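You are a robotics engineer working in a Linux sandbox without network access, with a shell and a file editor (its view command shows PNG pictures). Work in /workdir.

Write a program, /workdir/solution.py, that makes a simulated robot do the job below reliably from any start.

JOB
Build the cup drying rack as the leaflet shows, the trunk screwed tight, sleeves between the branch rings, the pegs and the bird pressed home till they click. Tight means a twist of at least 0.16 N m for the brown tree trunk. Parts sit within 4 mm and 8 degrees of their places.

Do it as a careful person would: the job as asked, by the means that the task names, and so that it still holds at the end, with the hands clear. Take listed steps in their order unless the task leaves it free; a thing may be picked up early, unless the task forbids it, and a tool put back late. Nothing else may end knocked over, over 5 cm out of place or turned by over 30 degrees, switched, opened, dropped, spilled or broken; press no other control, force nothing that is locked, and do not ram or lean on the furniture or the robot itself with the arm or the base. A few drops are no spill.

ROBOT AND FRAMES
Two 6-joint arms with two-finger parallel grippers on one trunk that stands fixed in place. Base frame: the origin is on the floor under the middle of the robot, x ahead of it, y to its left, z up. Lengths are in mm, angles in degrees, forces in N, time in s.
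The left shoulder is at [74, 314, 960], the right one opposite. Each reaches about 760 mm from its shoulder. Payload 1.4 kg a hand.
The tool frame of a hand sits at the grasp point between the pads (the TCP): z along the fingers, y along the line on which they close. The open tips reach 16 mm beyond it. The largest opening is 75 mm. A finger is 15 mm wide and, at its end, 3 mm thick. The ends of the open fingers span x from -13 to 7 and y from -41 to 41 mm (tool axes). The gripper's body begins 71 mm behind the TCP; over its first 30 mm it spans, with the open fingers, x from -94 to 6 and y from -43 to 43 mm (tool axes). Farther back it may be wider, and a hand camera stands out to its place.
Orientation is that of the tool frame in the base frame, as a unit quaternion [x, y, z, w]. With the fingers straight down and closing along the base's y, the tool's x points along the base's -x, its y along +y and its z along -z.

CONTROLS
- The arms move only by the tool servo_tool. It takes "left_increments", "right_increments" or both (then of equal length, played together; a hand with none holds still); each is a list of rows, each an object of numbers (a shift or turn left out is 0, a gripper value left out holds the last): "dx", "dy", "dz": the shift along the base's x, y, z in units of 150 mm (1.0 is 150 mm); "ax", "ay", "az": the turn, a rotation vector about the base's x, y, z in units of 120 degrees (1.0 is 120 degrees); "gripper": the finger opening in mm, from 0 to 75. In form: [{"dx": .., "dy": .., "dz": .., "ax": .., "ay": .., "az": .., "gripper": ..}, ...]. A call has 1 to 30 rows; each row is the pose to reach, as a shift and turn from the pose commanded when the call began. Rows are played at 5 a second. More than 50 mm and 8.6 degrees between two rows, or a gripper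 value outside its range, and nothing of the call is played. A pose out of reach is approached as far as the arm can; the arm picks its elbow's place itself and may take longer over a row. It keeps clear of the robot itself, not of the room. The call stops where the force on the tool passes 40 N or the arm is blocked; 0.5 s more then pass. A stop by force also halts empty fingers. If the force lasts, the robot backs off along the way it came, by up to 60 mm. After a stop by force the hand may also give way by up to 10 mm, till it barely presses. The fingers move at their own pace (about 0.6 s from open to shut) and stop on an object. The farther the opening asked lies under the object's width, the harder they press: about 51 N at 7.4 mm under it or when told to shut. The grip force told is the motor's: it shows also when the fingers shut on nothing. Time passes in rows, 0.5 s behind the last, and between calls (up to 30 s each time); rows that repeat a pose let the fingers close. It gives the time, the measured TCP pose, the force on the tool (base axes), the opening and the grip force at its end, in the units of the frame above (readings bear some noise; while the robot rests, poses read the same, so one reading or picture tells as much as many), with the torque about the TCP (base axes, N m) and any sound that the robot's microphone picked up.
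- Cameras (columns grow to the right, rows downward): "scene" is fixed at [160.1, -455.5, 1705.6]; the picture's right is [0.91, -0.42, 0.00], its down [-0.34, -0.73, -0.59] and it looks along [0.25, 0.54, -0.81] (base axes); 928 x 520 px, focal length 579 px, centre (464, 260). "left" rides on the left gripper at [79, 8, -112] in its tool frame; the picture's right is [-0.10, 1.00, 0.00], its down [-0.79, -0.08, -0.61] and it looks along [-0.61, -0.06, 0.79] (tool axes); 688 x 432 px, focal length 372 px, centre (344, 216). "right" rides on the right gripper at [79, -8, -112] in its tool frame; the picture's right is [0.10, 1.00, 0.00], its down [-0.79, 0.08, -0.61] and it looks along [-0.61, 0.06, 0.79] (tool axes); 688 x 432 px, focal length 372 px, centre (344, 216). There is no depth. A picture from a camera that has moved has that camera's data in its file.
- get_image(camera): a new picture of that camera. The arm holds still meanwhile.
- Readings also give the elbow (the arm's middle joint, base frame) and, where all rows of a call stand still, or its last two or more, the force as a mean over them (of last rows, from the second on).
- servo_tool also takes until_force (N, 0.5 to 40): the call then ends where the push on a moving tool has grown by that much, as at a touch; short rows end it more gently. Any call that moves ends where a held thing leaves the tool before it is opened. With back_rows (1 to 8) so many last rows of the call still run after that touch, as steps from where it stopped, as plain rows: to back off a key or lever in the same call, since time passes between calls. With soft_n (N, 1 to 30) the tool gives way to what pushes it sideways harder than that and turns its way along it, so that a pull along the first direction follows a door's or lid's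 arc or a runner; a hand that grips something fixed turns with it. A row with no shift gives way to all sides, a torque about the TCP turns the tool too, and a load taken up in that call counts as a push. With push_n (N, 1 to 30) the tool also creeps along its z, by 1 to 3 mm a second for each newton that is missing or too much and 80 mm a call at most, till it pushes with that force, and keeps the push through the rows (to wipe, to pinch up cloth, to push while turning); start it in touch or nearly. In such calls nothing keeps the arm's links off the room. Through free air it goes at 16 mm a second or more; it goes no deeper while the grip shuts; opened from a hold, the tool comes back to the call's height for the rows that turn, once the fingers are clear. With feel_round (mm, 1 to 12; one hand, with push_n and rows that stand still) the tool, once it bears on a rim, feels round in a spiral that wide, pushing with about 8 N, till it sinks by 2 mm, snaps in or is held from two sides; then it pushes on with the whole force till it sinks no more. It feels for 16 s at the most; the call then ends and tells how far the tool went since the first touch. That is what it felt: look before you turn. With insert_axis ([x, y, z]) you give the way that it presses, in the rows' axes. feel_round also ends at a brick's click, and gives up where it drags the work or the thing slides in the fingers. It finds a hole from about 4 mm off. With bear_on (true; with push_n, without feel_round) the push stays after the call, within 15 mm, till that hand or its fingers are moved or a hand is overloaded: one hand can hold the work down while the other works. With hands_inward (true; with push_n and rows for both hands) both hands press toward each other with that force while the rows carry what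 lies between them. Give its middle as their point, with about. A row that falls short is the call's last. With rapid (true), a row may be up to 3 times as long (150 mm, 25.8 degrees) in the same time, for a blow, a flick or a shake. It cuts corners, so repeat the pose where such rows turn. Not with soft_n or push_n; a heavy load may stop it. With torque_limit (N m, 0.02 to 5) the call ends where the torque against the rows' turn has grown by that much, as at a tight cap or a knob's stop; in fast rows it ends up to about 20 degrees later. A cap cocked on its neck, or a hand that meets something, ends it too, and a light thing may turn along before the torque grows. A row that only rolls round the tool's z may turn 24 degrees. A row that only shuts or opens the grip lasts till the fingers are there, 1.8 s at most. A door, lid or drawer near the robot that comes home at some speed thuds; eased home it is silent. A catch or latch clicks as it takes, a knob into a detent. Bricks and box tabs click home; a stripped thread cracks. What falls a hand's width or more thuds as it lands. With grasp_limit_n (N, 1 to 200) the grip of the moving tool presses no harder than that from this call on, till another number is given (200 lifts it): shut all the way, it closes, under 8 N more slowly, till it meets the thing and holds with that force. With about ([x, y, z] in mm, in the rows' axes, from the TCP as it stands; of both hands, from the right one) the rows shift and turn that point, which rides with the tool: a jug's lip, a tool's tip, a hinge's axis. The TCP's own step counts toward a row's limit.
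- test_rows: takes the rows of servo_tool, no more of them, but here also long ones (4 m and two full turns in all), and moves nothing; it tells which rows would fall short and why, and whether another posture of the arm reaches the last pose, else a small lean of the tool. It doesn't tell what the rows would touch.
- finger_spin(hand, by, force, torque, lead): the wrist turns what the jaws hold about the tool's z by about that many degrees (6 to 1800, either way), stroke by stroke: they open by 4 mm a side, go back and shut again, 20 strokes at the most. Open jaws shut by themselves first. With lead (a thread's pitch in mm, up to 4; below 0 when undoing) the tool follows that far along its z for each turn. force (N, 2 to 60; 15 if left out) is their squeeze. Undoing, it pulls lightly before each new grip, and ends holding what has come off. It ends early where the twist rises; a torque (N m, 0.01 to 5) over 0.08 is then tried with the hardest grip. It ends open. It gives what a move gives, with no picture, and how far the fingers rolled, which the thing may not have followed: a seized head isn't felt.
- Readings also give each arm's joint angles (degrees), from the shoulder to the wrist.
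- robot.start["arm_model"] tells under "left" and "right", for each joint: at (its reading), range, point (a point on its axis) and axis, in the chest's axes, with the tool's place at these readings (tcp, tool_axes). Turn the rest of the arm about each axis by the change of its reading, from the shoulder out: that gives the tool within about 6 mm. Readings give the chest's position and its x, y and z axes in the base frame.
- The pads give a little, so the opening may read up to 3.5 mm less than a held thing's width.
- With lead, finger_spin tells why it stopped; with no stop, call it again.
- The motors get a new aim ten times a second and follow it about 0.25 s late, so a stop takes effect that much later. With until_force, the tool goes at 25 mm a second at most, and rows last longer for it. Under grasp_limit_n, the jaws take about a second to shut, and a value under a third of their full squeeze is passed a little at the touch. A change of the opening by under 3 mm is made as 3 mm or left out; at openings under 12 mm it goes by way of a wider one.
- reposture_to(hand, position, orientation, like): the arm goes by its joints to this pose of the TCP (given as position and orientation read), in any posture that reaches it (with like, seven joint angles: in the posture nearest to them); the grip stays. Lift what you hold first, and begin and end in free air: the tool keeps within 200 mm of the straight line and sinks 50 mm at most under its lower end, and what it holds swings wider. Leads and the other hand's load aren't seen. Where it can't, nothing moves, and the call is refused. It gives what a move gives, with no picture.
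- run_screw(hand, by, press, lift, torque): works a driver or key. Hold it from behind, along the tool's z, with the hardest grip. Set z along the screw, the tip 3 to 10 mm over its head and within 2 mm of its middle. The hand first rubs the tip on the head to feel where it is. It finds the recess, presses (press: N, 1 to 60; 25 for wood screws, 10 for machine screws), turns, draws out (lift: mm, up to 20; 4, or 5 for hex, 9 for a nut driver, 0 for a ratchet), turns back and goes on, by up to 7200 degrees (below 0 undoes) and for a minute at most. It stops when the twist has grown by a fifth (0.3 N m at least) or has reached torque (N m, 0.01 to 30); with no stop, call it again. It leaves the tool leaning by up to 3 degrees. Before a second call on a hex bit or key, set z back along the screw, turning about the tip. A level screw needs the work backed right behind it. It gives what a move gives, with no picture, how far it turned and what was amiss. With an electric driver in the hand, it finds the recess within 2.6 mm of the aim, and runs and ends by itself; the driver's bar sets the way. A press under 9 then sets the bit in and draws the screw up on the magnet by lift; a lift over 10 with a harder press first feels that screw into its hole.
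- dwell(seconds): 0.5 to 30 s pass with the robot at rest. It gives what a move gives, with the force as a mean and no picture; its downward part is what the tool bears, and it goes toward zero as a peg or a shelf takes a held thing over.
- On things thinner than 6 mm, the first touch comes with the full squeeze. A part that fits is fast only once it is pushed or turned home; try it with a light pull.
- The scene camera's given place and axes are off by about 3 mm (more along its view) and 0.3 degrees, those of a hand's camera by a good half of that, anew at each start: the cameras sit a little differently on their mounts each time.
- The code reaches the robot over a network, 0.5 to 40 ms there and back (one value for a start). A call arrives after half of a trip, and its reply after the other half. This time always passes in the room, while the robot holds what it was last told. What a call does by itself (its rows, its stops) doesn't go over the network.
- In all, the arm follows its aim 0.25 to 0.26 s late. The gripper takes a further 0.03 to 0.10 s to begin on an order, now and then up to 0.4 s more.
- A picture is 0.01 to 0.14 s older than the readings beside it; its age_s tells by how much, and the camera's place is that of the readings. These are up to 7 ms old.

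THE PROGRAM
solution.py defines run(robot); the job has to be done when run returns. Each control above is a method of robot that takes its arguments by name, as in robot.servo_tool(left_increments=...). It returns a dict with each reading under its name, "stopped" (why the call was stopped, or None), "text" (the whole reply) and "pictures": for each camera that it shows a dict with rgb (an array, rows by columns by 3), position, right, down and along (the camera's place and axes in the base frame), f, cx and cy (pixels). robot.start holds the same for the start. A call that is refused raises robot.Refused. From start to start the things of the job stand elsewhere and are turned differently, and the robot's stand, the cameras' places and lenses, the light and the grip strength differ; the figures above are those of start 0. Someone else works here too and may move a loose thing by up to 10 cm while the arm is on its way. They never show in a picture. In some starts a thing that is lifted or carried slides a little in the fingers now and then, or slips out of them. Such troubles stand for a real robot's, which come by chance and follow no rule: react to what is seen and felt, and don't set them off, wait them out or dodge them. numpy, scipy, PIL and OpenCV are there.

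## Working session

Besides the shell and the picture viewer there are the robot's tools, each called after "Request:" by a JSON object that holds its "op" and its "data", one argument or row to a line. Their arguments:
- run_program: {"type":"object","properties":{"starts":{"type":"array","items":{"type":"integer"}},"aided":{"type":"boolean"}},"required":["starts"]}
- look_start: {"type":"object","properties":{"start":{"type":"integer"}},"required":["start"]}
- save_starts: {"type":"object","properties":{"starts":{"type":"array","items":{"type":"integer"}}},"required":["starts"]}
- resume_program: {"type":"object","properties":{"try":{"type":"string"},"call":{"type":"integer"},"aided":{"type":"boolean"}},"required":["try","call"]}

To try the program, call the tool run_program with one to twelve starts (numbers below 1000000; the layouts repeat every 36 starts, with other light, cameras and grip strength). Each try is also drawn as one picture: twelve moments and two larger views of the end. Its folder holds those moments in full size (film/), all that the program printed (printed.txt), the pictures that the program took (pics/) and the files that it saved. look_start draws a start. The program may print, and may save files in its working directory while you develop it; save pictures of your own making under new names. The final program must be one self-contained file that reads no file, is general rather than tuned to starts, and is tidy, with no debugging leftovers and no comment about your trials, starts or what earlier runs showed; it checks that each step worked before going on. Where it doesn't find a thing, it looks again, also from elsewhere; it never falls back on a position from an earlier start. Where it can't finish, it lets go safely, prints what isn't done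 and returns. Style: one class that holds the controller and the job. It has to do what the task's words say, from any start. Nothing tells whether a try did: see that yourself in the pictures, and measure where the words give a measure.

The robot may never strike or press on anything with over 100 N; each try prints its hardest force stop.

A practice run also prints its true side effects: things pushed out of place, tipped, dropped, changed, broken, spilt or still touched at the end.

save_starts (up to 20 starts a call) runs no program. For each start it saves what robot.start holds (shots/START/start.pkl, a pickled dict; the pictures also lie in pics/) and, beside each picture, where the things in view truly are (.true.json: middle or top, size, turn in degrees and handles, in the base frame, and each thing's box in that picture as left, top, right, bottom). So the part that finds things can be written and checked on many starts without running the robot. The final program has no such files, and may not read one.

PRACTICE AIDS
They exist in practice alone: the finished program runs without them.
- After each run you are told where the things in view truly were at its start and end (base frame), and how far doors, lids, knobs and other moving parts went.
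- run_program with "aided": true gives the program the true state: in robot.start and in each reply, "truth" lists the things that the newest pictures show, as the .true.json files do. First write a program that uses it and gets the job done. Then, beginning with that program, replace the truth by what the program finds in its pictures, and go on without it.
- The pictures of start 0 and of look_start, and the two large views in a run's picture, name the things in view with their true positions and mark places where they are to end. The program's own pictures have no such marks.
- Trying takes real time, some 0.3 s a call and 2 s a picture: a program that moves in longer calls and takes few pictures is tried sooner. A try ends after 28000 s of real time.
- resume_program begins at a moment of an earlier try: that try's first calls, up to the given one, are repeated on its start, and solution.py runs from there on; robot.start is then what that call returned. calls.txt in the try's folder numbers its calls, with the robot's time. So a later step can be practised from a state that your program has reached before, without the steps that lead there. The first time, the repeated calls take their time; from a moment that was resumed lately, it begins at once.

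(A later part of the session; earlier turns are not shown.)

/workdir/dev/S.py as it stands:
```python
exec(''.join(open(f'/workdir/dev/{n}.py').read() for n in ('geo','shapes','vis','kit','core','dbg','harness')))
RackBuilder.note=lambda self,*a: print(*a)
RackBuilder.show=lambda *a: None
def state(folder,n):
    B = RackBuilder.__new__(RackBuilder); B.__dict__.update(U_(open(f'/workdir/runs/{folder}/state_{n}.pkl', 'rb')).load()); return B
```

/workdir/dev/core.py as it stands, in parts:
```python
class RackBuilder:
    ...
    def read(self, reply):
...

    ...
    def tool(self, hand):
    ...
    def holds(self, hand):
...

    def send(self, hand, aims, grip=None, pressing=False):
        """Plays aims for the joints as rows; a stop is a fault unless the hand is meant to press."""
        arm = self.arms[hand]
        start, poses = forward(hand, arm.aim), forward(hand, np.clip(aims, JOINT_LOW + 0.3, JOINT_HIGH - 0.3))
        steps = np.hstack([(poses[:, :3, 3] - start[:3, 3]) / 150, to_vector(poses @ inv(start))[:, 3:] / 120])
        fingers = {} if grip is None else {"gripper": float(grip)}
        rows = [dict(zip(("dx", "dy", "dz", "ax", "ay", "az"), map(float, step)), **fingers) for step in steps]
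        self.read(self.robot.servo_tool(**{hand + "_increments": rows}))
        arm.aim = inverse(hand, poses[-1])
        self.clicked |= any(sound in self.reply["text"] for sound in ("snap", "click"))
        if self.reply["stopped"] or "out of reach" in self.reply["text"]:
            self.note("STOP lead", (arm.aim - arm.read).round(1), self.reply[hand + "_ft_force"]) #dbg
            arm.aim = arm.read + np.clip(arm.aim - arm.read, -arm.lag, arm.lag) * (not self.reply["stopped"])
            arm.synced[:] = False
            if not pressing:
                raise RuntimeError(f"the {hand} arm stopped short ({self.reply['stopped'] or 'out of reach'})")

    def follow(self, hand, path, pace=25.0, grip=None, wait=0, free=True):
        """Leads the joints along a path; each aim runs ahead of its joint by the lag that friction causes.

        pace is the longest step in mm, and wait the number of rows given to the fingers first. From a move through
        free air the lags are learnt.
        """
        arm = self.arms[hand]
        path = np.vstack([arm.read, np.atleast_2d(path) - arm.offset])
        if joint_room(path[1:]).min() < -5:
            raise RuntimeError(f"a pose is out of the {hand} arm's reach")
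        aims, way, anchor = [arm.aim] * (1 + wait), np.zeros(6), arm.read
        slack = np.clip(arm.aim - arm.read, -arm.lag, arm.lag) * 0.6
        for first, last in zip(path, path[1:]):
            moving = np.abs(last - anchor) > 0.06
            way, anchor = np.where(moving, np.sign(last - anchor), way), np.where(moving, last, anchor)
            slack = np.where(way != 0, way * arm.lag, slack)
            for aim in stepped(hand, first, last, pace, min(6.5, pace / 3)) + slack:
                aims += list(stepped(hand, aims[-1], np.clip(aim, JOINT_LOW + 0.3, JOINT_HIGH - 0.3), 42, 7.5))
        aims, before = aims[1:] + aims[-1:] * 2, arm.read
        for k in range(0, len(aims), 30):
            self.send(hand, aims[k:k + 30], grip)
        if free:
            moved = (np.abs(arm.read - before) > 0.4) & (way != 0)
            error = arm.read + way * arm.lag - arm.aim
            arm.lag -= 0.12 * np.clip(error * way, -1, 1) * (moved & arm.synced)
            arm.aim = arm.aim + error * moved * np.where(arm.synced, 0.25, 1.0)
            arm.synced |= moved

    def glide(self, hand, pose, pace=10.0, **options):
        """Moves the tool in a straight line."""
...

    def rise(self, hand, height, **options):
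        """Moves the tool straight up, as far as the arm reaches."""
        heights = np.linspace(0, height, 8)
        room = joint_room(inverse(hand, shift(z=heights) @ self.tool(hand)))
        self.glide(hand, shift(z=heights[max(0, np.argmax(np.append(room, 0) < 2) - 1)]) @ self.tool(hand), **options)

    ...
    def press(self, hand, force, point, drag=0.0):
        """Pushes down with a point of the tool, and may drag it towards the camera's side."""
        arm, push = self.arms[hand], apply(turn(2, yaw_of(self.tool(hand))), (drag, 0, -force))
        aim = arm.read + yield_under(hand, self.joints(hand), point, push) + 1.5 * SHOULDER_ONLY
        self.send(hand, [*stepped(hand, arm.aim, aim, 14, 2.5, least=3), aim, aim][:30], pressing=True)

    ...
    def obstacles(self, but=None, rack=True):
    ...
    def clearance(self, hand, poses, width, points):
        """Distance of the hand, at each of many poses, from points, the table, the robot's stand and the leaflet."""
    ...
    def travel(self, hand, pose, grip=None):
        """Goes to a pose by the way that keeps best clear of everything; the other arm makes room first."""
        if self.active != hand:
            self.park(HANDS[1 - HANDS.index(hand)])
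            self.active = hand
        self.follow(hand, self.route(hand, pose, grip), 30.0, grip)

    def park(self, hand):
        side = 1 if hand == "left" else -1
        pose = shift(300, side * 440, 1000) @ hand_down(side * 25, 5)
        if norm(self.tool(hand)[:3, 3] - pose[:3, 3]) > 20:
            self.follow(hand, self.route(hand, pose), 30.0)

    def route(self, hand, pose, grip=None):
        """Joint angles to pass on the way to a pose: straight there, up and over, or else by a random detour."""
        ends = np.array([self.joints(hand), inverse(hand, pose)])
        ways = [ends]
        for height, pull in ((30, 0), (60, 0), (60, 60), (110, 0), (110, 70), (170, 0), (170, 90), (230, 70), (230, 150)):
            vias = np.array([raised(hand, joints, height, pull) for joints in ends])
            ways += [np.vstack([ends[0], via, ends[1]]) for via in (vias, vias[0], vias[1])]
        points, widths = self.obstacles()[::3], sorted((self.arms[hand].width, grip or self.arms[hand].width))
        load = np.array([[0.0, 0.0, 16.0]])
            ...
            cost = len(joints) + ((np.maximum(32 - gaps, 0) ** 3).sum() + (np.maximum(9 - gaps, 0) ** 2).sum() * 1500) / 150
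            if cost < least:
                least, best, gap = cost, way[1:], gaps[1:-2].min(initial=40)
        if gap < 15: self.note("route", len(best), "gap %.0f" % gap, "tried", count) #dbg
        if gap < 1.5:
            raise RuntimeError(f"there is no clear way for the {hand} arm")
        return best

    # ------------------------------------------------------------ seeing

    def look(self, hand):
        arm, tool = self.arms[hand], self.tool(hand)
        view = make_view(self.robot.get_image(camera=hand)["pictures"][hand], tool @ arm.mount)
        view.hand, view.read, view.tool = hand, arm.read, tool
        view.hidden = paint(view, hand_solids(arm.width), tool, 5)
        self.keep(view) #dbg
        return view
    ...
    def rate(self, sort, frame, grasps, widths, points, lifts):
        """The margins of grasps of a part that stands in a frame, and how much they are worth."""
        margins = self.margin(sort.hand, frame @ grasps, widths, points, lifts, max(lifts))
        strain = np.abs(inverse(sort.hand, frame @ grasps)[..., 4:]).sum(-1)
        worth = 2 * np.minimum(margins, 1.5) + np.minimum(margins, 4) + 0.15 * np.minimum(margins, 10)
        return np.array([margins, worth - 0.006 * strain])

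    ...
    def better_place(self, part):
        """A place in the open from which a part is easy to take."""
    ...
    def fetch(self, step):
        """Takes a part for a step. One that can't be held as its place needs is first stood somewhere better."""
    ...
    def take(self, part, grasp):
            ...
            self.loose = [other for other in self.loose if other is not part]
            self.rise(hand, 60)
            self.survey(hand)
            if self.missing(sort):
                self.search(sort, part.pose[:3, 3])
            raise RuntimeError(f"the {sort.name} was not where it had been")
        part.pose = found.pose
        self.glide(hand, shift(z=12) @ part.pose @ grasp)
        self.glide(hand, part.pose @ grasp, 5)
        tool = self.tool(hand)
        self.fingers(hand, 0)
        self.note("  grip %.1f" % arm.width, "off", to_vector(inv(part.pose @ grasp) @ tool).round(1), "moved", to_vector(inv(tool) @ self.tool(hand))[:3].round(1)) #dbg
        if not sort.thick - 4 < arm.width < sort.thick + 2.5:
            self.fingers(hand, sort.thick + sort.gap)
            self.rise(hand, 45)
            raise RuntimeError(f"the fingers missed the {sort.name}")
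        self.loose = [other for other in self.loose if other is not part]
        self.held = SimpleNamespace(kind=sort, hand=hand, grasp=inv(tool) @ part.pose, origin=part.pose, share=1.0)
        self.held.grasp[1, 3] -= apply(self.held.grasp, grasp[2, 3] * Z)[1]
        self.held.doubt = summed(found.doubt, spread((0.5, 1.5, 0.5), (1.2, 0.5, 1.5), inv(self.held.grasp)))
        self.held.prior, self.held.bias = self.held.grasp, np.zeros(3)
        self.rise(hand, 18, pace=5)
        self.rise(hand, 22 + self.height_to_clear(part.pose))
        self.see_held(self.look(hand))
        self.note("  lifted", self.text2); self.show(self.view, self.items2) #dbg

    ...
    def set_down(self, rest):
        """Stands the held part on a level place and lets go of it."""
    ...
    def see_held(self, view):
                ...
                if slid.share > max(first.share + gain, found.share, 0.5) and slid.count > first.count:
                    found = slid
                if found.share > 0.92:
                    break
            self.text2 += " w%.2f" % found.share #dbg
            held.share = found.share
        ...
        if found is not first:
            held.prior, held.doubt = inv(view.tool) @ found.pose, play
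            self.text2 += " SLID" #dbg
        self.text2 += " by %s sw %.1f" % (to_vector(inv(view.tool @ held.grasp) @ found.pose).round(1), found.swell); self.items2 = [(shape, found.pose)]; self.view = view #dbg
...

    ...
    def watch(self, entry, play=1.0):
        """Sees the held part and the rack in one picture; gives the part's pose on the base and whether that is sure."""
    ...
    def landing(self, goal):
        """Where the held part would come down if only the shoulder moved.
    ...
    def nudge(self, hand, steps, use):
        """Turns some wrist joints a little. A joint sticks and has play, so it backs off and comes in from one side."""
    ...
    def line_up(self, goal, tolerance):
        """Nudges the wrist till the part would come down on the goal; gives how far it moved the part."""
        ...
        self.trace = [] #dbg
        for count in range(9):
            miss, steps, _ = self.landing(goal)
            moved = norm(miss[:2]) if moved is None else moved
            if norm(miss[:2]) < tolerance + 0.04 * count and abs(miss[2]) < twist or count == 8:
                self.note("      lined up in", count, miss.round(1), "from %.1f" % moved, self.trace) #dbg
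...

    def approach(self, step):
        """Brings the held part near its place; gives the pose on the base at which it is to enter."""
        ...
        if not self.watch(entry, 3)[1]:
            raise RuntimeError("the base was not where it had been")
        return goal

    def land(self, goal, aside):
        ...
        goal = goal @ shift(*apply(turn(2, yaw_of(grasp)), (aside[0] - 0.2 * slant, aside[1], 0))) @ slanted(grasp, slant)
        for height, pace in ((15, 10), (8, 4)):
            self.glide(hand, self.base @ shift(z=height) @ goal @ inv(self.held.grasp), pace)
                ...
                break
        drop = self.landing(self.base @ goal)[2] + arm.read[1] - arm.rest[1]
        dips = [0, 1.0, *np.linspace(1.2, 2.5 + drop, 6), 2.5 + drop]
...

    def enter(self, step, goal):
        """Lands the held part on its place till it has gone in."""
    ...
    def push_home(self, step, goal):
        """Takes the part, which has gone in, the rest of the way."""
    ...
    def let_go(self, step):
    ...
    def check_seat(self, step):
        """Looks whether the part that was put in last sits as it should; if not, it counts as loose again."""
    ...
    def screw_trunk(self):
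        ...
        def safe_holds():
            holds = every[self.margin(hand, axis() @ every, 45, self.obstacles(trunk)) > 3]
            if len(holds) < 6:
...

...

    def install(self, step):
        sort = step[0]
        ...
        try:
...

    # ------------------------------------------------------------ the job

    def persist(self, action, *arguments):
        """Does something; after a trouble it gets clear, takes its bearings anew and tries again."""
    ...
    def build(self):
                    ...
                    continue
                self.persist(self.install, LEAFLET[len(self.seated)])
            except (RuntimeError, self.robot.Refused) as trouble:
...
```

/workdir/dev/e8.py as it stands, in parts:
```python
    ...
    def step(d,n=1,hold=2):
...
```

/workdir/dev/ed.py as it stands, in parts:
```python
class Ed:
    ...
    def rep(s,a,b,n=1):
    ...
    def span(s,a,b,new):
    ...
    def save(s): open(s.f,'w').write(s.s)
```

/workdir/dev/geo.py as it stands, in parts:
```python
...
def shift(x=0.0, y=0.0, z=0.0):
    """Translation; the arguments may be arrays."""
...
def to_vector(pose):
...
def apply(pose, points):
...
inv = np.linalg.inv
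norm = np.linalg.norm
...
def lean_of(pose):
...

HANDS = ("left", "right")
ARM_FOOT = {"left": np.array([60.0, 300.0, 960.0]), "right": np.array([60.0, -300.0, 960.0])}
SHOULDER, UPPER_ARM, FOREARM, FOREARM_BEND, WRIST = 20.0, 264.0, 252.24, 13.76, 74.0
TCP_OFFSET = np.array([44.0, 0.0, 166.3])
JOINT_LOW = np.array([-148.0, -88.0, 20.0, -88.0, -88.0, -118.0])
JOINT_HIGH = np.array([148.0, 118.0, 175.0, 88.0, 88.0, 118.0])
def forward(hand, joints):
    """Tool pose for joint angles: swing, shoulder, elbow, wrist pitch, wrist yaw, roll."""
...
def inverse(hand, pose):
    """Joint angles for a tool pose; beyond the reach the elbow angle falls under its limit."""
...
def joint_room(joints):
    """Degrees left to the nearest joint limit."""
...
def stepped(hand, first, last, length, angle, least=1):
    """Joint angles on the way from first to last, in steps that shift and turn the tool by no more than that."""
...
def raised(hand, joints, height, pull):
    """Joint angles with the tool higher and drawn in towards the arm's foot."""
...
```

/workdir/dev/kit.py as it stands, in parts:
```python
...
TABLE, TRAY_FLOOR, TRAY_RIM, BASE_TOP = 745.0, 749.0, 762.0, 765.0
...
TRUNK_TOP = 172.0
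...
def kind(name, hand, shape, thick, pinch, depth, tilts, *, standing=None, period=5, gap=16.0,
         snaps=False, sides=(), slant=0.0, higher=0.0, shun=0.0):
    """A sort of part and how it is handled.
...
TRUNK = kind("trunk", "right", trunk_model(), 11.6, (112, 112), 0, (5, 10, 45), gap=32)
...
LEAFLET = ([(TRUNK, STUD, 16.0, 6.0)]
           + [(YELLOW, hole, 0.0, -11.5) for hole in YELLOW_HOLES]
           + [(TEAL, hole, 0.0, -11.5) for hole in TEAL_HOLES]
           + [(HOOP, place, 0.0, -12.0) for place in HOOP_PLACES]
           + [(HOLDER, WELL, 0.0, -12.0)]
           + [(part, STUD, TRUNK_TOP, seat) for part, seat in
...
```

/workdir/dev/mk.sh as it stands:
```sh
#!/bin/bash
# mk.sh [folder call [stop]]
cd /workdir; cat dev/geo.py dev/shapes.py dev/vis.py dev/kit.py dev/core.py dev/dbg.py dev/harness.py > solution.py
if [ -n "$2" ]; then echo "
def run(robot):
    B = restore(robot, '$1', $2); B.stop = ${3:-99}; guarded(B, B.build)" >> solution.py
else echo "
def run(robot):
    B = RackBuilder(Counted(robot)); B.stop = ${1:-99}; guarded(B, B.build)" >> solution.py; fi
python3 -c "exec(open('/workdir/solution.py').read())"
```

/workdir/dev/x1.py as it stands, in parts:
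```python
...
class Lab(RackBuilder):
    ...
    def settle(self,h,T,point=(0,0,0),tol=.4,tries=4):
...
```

```bash
cd /workdir/dev; cp core.py core_041.py; cat > e1.py <<'E'
exec(open('ed.py').read())
e=Ed('core.py')
e.span('    def send(self','    def follow(self','''    def send(self, hand, aims, grip=None, pressing=False):
        """Plays aims for the joints as rows; a stop is a fault unless the hand is meant to press."""
        arm, fingers = self.arms[hand], {} if grip is None else {"gripper": float(grip)}
        aims = np.vstack([arm.aim, np.clip(aims, JOINT_LOW + 0.3, JOINT_HIGH - 0.3)])
        aims = np.vstack([stepped(hand, first, last, 42, 7.5) for first, last in zip(aims, aims[1:])])
        for k in range(0, len(aims), 30):
            start, poses = forward(hand, arm.aim), forward(hand, aims[k:k + 30])
            steps = np.hstack([(poses[:, :3, 3] - start[:3, 3]) / 150, to_vector(poses @ inv(start))[:, 3:] / 120])
            rows = [dict(zip(("dx", "dy", "dz", "ax", "ay", "az"), map(float, step)), **fingers) for step in steps]
            self.read(self.robot.servo_tool(**{hand + "_increments": rows}))
            arm.aim = inverse(hand, poses[-1])
            self.clicked |= any(sound in self.reply["text"] for sound in ("snap", "click"))
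            if self.reply["stopped"] or "out of reach" in self.reply["text"]:
                self.note("STOP lead", (arm.aim - arm.read).round(1), self.reply[hand + "_ft_force"]) #dbg
                arm.aim = arm.read + np.clip(arm.aim - arm.read, -arm.lag, arm.lag) * (not self.reply["stopped"])
                arm.synced[:] = False
                if pressing:
                    return
                raise RuntimeError(f"the {hand} arm stopped short ({self.reply['stopped'] or 'out of reach'})")

''')
e.rep('''        aims, way, anchor = [arm.aim] * (1 + wait), np.zeros(6), arm.read
''','''        aims, way, anchor, before = [arm.aim] * wait, np.zeros(6), arm.read, arm.read
''')
e.span('            for aim in stepped(hand, first, last, pace, min(6.5','        if free:','''            aims += list(stepped(hand, first, last, pace, min(6.5, pace / 3)) + slack)
        self.send(hand, aims + aims[-1:] * 2, grip)
''')
e.rep('''    def rise(self, hand, height''','''    def settle(self, hand, pose):
        """Glides to a pose, and makes up for what friction leaves of the way."""
        self.glide(hand, pose, 5)
        for _ in range(2):
            if norm(pose[:3, 3] - self.tool(hand)[:3, 3]) > 1.8:
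                self.send(hand, [self.arms[hand].aim + 0.8 * (inverse(hand, pose) - self.joints(hand))] * 3)

    def rise(self, hand, height''')
e.rep("2.5, least=3), aim, aim][:30], pressing=True)","2.5, least=3), aim, aim], pressing=True)")
e.rep('''        self.follow(hand, self.route(hand, pose, grip), 30.0, grip)
''','''        width = min(self.arms[hand].width, grip or 75)
        self.follow(hand, self.route(hand, pose, width), 30.0, grip if width == grip else None)
        if grip and grip > width + 1:
            self.fingers(hand, grip)
''')
e.rep("self.follow(hand, self.route(hand, pose), 30.0)","self.follow(hand, self.route(hand, pose, self.arms[hand].width), 30.0)")
e.rep("self.park(HANDS[1 - HANDS.index(hand)])","self.park(OTHER[hand])")
e.span('    def route(self','    # ------------------------------------------------------------ seeing','''    def gaps_along(self, hand, poses, width, points):
        """How far the hand and its load stay from everything, the other arm included, at each of many poses."""
        load = np.array([[0.0, 0.0, 16.0]])
        if self.holds(hand):
            load = np.vstack([load, apply(self.held.grasp, self.held.kind.shape.points[::6])])
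        carried = apply(poses, load)
        gaps = cKDTree(np.vstack([points, [0, 0, 0]])).query(carried, distance_upper_bound=40)[0]
        other = np.linspace(ARM_FOOT[OTHER[hand]][:2], self.tool(OTHER[hand])[:2, 3], 8)
        return np.min([np.minimum(gaps, carried[..., 2] - BASE_TOP).min(1),
                       norm(poses[:, None, :2, 3] - other, axis=-1).min(1) / 2 - 85,
                       self.clearance(hand, poses, (width, self.arms[hand].width), points)], axis=0)

    def route(self, hand, pose, width):
        """Joint angles to pass on the way to a pose: straight there, up and over, or else by a random detour."""
        ends = np.array([self.joints(hand), inverse(hand, pose)])
        ways, points, dice = [ends], self.obstacles()[::3], np.random.default_rng(0)
        for height, pull in ((30, 0), (60, 0), (60, 60), (110, 0), (110, 70), (170, 0), (170, 90), (230, 70), (230, 150)):
            vias = np.array([raised(hand, joints, height, pull) for joints in ends])
            ways += [np.vstack([ends[0], via, ends[1]]) for via in (vias, vias[0], vias[1])]
        plain = len(ways)
        for _ in range(150):
            lifted = [raised(hand, joints, dice.uniform(25, 70), 0) for joints in ends]
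            middle = ends[0] + dice.uniform(0.2, 1) * (ends[1] - ends[0]) + dice.normal(size=6) * (16, 12, 12, 20, 12, 12)
            vias = [via for via in (lifted[0], middle - (0, 8, 8, 0, 0, 0), lifted[1]) if joint_room(via) > 5]
            ways.append(np.vstack([ends[0], *vias, ends[1]]))
        at_ends = self.gaps_along(hand, forward(hand, ends), width, points)
        least, best, lack, gap = np.inf, None, np.inf, 0.0
        for count, way in enumerate(ways):
            if count >= plain and (lack < 0 or lack < 6 and count > 70):
                break
            joints = np.vstack([stepped(hand, first, last, 16, 5) for first, last in zip(way, way[1:])])
            if len(joints) >= least or joint_room(way[1:-1]).min(initial=9) < 5:
                continue
            gaps, steps = self.gaps_along(hand, forward(hand, joints), width, points), np.arange(len(joints))
            wanted = np.minimum(14, np.minimum(at_ends[0] + 1.5 * steps, at_ends[1] + 1.5 * steps[::-1]) - 1)
            cost = len(joints) + (np.maximum(32 - gaps, 0) ** 3).sum() / 150 + 10 * (np.maximum(9 - gaps, 0) ** 2).sum()
            if cost < least:
                least, best, lack, gap = cost, way[1:], (wanted - gaps).max(), gaps[wanted > gaps].min(initial=40)
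        if count > plain: self.note("route", len(best), "lack %.0f gap %.0f" % (lack, gap), at_ends.round(), "tried", count) #dbg
        if gap < 1.5 and lack > 2:
            raise RuntimeError(f"there is no clear way for the {hand} arm")
        return best

''')
e.rep('''        strain = np.abs(inverse(sort.hand, frame @ grasps)[..., 4:]).sum(-1)
''','''        joints = inverse(sort.hand, frame @ grasps)
        strain = np.abs(joints[..., 4:]).sum(-1) + 6 * np.maximum(54 - joints[..., 2], 0)
''')
e.rep("        self.glide(hand, part.pose @ grasp, 5)\n","        self.settle(hand, part.pose @ grasp)\n")
e.rep("if not sort.thick - 4 < arm.width","if not sort.thick - 2.7 < arm.width")
e.rep("origin=part.pose, share=1.0)","origin=part.pose, share=1.0, tried=False)")
e.rep("            held.prior, held.doubt = inv(view.tool) @ found.pose, play\n","            held.prior, held.doubt, held.bias = inv(view.tool) @ found.pose, play, np.zeros(3)\n")
e.rep('''        for count in range(9):
            miss, steps, _ = self.landing(goal)''','''        for count in range(16):
            miss, steps, _ = self.landing(goal)''')
e.rep("tolerance + 0.04 * count and abs(miss[2]) < twist or count == 8:","tolerance + 0.03 * count and abs(miss[2]) < twist or count == 15:")
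e.span('        for height, pace in ((15, 10), (8, 4)):','        drop = self.landing','''        hover, near = 12.0 if entry == TRUNK_TOP else 8.0, False
        for _ in range(5):
            if not near:
                for height, pace in ((hover + 7, 10), (hover, 4)):
                    self.glide(hand, self.base @ shift(z=height) @ goal @ inv(self.held.grasp), pace)
                arm.rest = arm.read + 0.25 * np.clip(arm.aim - arm.read, -arm.lag, arm.lag)
                self.trace = [] #dbg
                self.nudge(hand, self.landing(self.base @ goal)[1], np.arange(6) > 2)
            pose, sure = self.watch(entry, 1.5)
            if not sure:
                raise RuntimeError("the base was lost from sight")
            above = pose[2, 3] - entry
            near = above > 3.5 and lean_of(inv(goal) @ pose) < 4 and norm((pose - goal)[:2, 3]) < 12
            hover += np.clip(7 - above, 0, 8) * (above <= 3.5)
            if near and self.line_up(self.base @ goal, 0.55) < 3:
                break
        if not near:
            raise RuntimeError(f"the {self.held.kind.name} could not be lined up")
''')
e.rep("self.obstacles(trunk)) > 3]","self.obstacles(trunk)) > 4]")
e.span('    def install(self','    # ------------------------------------------------------------ the job','''    def put_in(self, step):
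        """Puts a part in its place. One that is held from a failed try has most likely slid, and is taken anew."""
        sort = step[0]
        if self.held and self.held.tried and sort.standing is sort.shape:
            self.set_down(self.better_place(self.held))
        if self.held is None:
            self.fetch(step)
        self.clicked, self.held.tried = False, True
        goal = self.approach(step)
        try:
            self.enter(step, goal)
            self.push_home(step, goal)
        except RuntimeError:
            if not (sort.snaps and self.clicked):
                raise
        self.let_go(step)
        self.rise(sort.hand, 85 if sort is TRUNK else 32 if step[2] < TRUNK_TOP else 45)

    def install(self, index):
        """Does a step of the leaflet, or what is left of it."""
        if len(self.seated) == index:
            self.put_in(LEAFLET[index])
        self.check_seat(LEAFLET[index])

''')
e.rep('''            raise RuntimeError("the base was not where it had been")''','''            self.held.tried = False
            raise RuntimeError("the base was not where it had been")''')
e.rep("self.persist(self.install, LEAFLET[len(self.seated)])","self.persist(self.install, len(self.seated))")
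e.save()
g=Ed('geo.py'); g.rep('HANDS = ("left", "right")\n','HANDS = ("left", "right")\nOTHER = {"left": "right", "right": "left"}\n'); g.save()
E
python3 e1.py; cat g3.py; cat ed.py
```

```text
exec(open('/workdir/dev/S.py').read())
import re
for k in (GREEN,ORANGE,PINK): print(k.name,k.fits.sum(-1).tolist(),k.merit.max(-1).round(1))
RackBuilder.note=lambda *a:None
for F in sorted(glob.glob('/workdir/runs/03[6-9]_start*')):
    m=re.search(r'(\d+) CHECKPOINT surveyed',open(F+'/log.txt').read())
    if not m: continue
    F=os.path.basename(F); B=state(F,int(m[1]))
    lay=int(F.split('start')[1])%36
    if len(B.loose)<20 or lay in globals().setdefault('done',set()): continue
    done.add(lay); B.base=B.work_place(); out=[]; t0=time.time()
    for step in LEAFLET:
        s=step[0]; plan=max((B.plan_grasp(p,step) for p in B.loose if p.kind is s),key=lambda p:p.worth)
        txt='%s%.0f/%.1f'%(s.name[0],180-lean_of(plan.grasp),plan.margin); part=plan.part
        if plan.margin<2 and s.standing is s.shape:
            d=B.plan_detour(plan); txt+='>%.1f'%d.margin
        out.append(txt); B.loose=[p for p in B.loose if p is not part]; B.seated.append(SimpleNamespace(kind=s,seat=shift(*step[1],step[3])))
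    print(lay,' '.join(out),'%.0fs'%(time.time()-t0))
class Ed:
    def __init__(s,f): s.f='/workdir/dev/'+f; s.s=open(s.f).read()
    def rep(s,a,b,n=1):
        assert s.s.count(a)==n,(s.s.count(a),a); s.s=s.s.replace(a,b)
    def span(s,a,b,new):
        assert s.s.count(a)==1,(s.s.count(a),a)
        i=s.s.index(a); j=s.s.index(b,i+1) if b else len(s.s); s.s=s.s[:i]+new+s.s[j:]
    def save(s): open(s.f,'w').write(s.s)
```

```bash
cd /workdir/dev; time python3 g3.py
```

```text
green ring [[16, 19, 20, 24, 24, 20, 16, 19, 21]] [[ 0.2  0.7  1.2  1.6  1.4  0.9  0.3 -0.1 -0.3]]
orange ring [[12, 16, 17, 20, 23, 16, 15, 14, 20]] [[ 0.1  0.6  1.1  1.4  1.3  0.9  0.2 -0.3 -0.5]]
pink ring [[0, 4, 12, 19, 19, 19, 15, 12, 4]] [[-0.8 -0.1  1.   1.5  1.4  0.9  0.4 -0.2 -1.1]]
11 t35/-1.8>3.7 y25/16.5 y25/10.7 y25/9.5 y25/12.2 t25/10.3 t25/11.7 t25/10.2 t25/9.9 h5/9.8 h10/4.1 h10/4.1 h10/4.1 h15/11.4 g30/9.2 s25/6.4 o25/8.5 s25/6.4 p25/5.9 b25/2.2 18s
14 t30/-0.7>-0.7 y25/10.8 y25/13.0 y25/9.5 y30/12.2 t20/12.4 t20/13.6 t20/13.9 t25/13.7 h5/13.0 h10/4.1 h10/4.1 h10/4.1 h25/12.6 g35/9.2 s30/4.8 o35/9.2 s30/4.8 p30/4.7 b45/2.3 20s
16 t15/10.7 y25/11.1 y25/10.7 y30/9.5 y30/11.2 t25/12.4 t20/13.9 t20/13.9 t20/13.9 h10/5.3 h10/4.1 h10/4.1 h10/4.1 h10/14.0 g15/9.2 s15/6.5 o15/9.2 s15/6.5 p15/6.4 b10/0.0>3.1 22s
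19 t30/-0.7>-0.7 y25/10.7 y25/14.9 y25/9.5 y25/9.9 t30/12.1 t30/11.4 t35/14.7 t35/11.5 h5/9.9 h10/4.1 h10/4.1 h10/4.1 h25/8.8 g35/9.2 s35/6.4 o35/9.2 s35/6.4 p35/6.4 b40/0.0>2.7 16s
2 t20/1.5>10.9 y25/10.6 y25/13.6 y30/9.5 y30/12.2 t30/11.1 t25/13.7 t25/13.7 t30/13.8 h10/5.3 h15/4.3 h15/4.3 h15/4.3 h10/16.0 g15/8.6 s15/6.4 o15/8.6 s15/6.4 p15/6.4 b15/1.9>3.2 20s
4 t15/12.0 y25/10.1 y25/14.0 y25/9.5 y25/9.8 t20/13.3 t20/13.9 t20/13.9 t20/14.2 h5/10.0 h10/4.1 h10/4.1 h10/4.1 h10/14.2 g20/9.2 s15/5.7 o20/9.2 s15/5.7 p15/5.9 b15/2.4 22s
5 t15/4.2 y25/10.4 y25/11.0 y25/9.5 y25/8.4 t20/16.7 t20/13.9 t20/13.9 t20/14.4 h5/13.0 h10/4.1 h10/4.1 h10/4.1 h15/9.8 g25/8.6 s25/6.4 o25/8.6 s25/6.4 p25/5.9 b25/2.2 20s
7 t20/1.5>1.5 y25/16.1 y25/12.3 y25/9.5 y25/8.7 t20/14.5 t20/13.9 t20/13.9 t20/14.4 h5/13.3 h10/4.1 h10/4.1 h10/4.1 h15/10.7 g25/7.8 s25/6.4 o25/7.8 s25/1.9>2.3 p25/5.9 b45/-1.1>2.8 24s
6 t15/6.6 y25/10.5 y25/12.3 y25/9.5 y25/8.9 t20/16.2 t20/13.9 t20/13.9 t20/14.4 h5/12.8 h10/4.1 h10/4.1 h10/4.1 h15/14.0 g25/9.2 s25/6.4 o25/9.2 s25/6.4 p20/4.2 b25/2.2 22s
8 t20/1.5>9.1 y25/11.4 y25/9.7 y30/9.5 y30/12.2 t20/13.4 t20/13.9 t20/13.9 t20/14.3 h5/11.6 h10/4.1 h10/4.1 h10/4.1 h10/11.7 g20/6.9 s20/6.3 o20/6.9 s20/6.3 p20/6.0 b20/2.1 21s
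9 t30/-0.7>-0.7 y25/10.2 y25/10.1 y25/9.5 y30/12.2 t20/17.6 t20/14.0 t20/13.9 t20/14.4 h5/11.7 h10/4.1 h10/4.1 h10/4.1 h25/12.6 g35/9.2 s30/4.6 o35/9.2 s30/4.6 p30/4.5 b45/-2.5>2.7 22s
12 t35/-1.8>0.3 y25/10.2 y25/10.1 y25/9.5 y25/9.7 t25/11.2 t25/13.7 t25/13.7 t30/13.8 h5/11.9 h10/4.1 h10/4.1 h10/4.1 h20/12.2 g30/9.2 s30/6.4 o30/9.2 s30/6.4 p30/6.0 b40/2.7 18s
13 t30/-0.7>5.8 y20/12.1 y25/10.2 y25/9.5 y25/9.7 t30/10.7 t30/9.7 t30/9.5 t35/13.9 h5/8.8 h10/4.1 h10/4.1 h10/4.1 h15/12.8 g25/9.1 s25/6.4 o25/9.1 s25/6.4 p25/5.9 b30/2.8 16s
21 t30/-0.7>0.3 y25/10.2 y25/11.0 y25/9.5 y30/12.2 t25/10.6 t25/10.7 t30/13.8 t30/13.8 h5/11.4 h10/4.1 h10/4.1 h10/4.1 h20/11.7 g30/9.2 s30/6.4 o30/9.2 s30/6.4 p30/6.0 b30/1.5>2.8 19s
26 t15/9.6 y25/10.3 y25/10.7 y25/9.5 y25/8.8 t20/14.6 t20/13.9 t20/13.9 t20/14.4 h5/10.3 h10/4.1 h10/4.1 h10/4.1 h10/12.2 g20/7.4 s20/6.4 o20/7.4 s20/6.4 p20/6.0 b15/1.9>2.5 21s
28 t30/-0.7>-0.7 y25/14.6 y25/9.8 y25/9.5 y30/11.6 t20/10.6 t20/13.0 t20/13.8 t25/12.9 h5/13.7 h10/4.1 h10/4.1 h10/4.1 h25/11.8 g35/9.2 s35/6.4 o35/9.2 s35/6.4 p35/6.4 b45/2.9 18s
real	5m20.685s
user	5m18.472s
sys	0m0.163s
```

```bash
cd /workdir; dev/mk.sh
```

```text
(no output)
```

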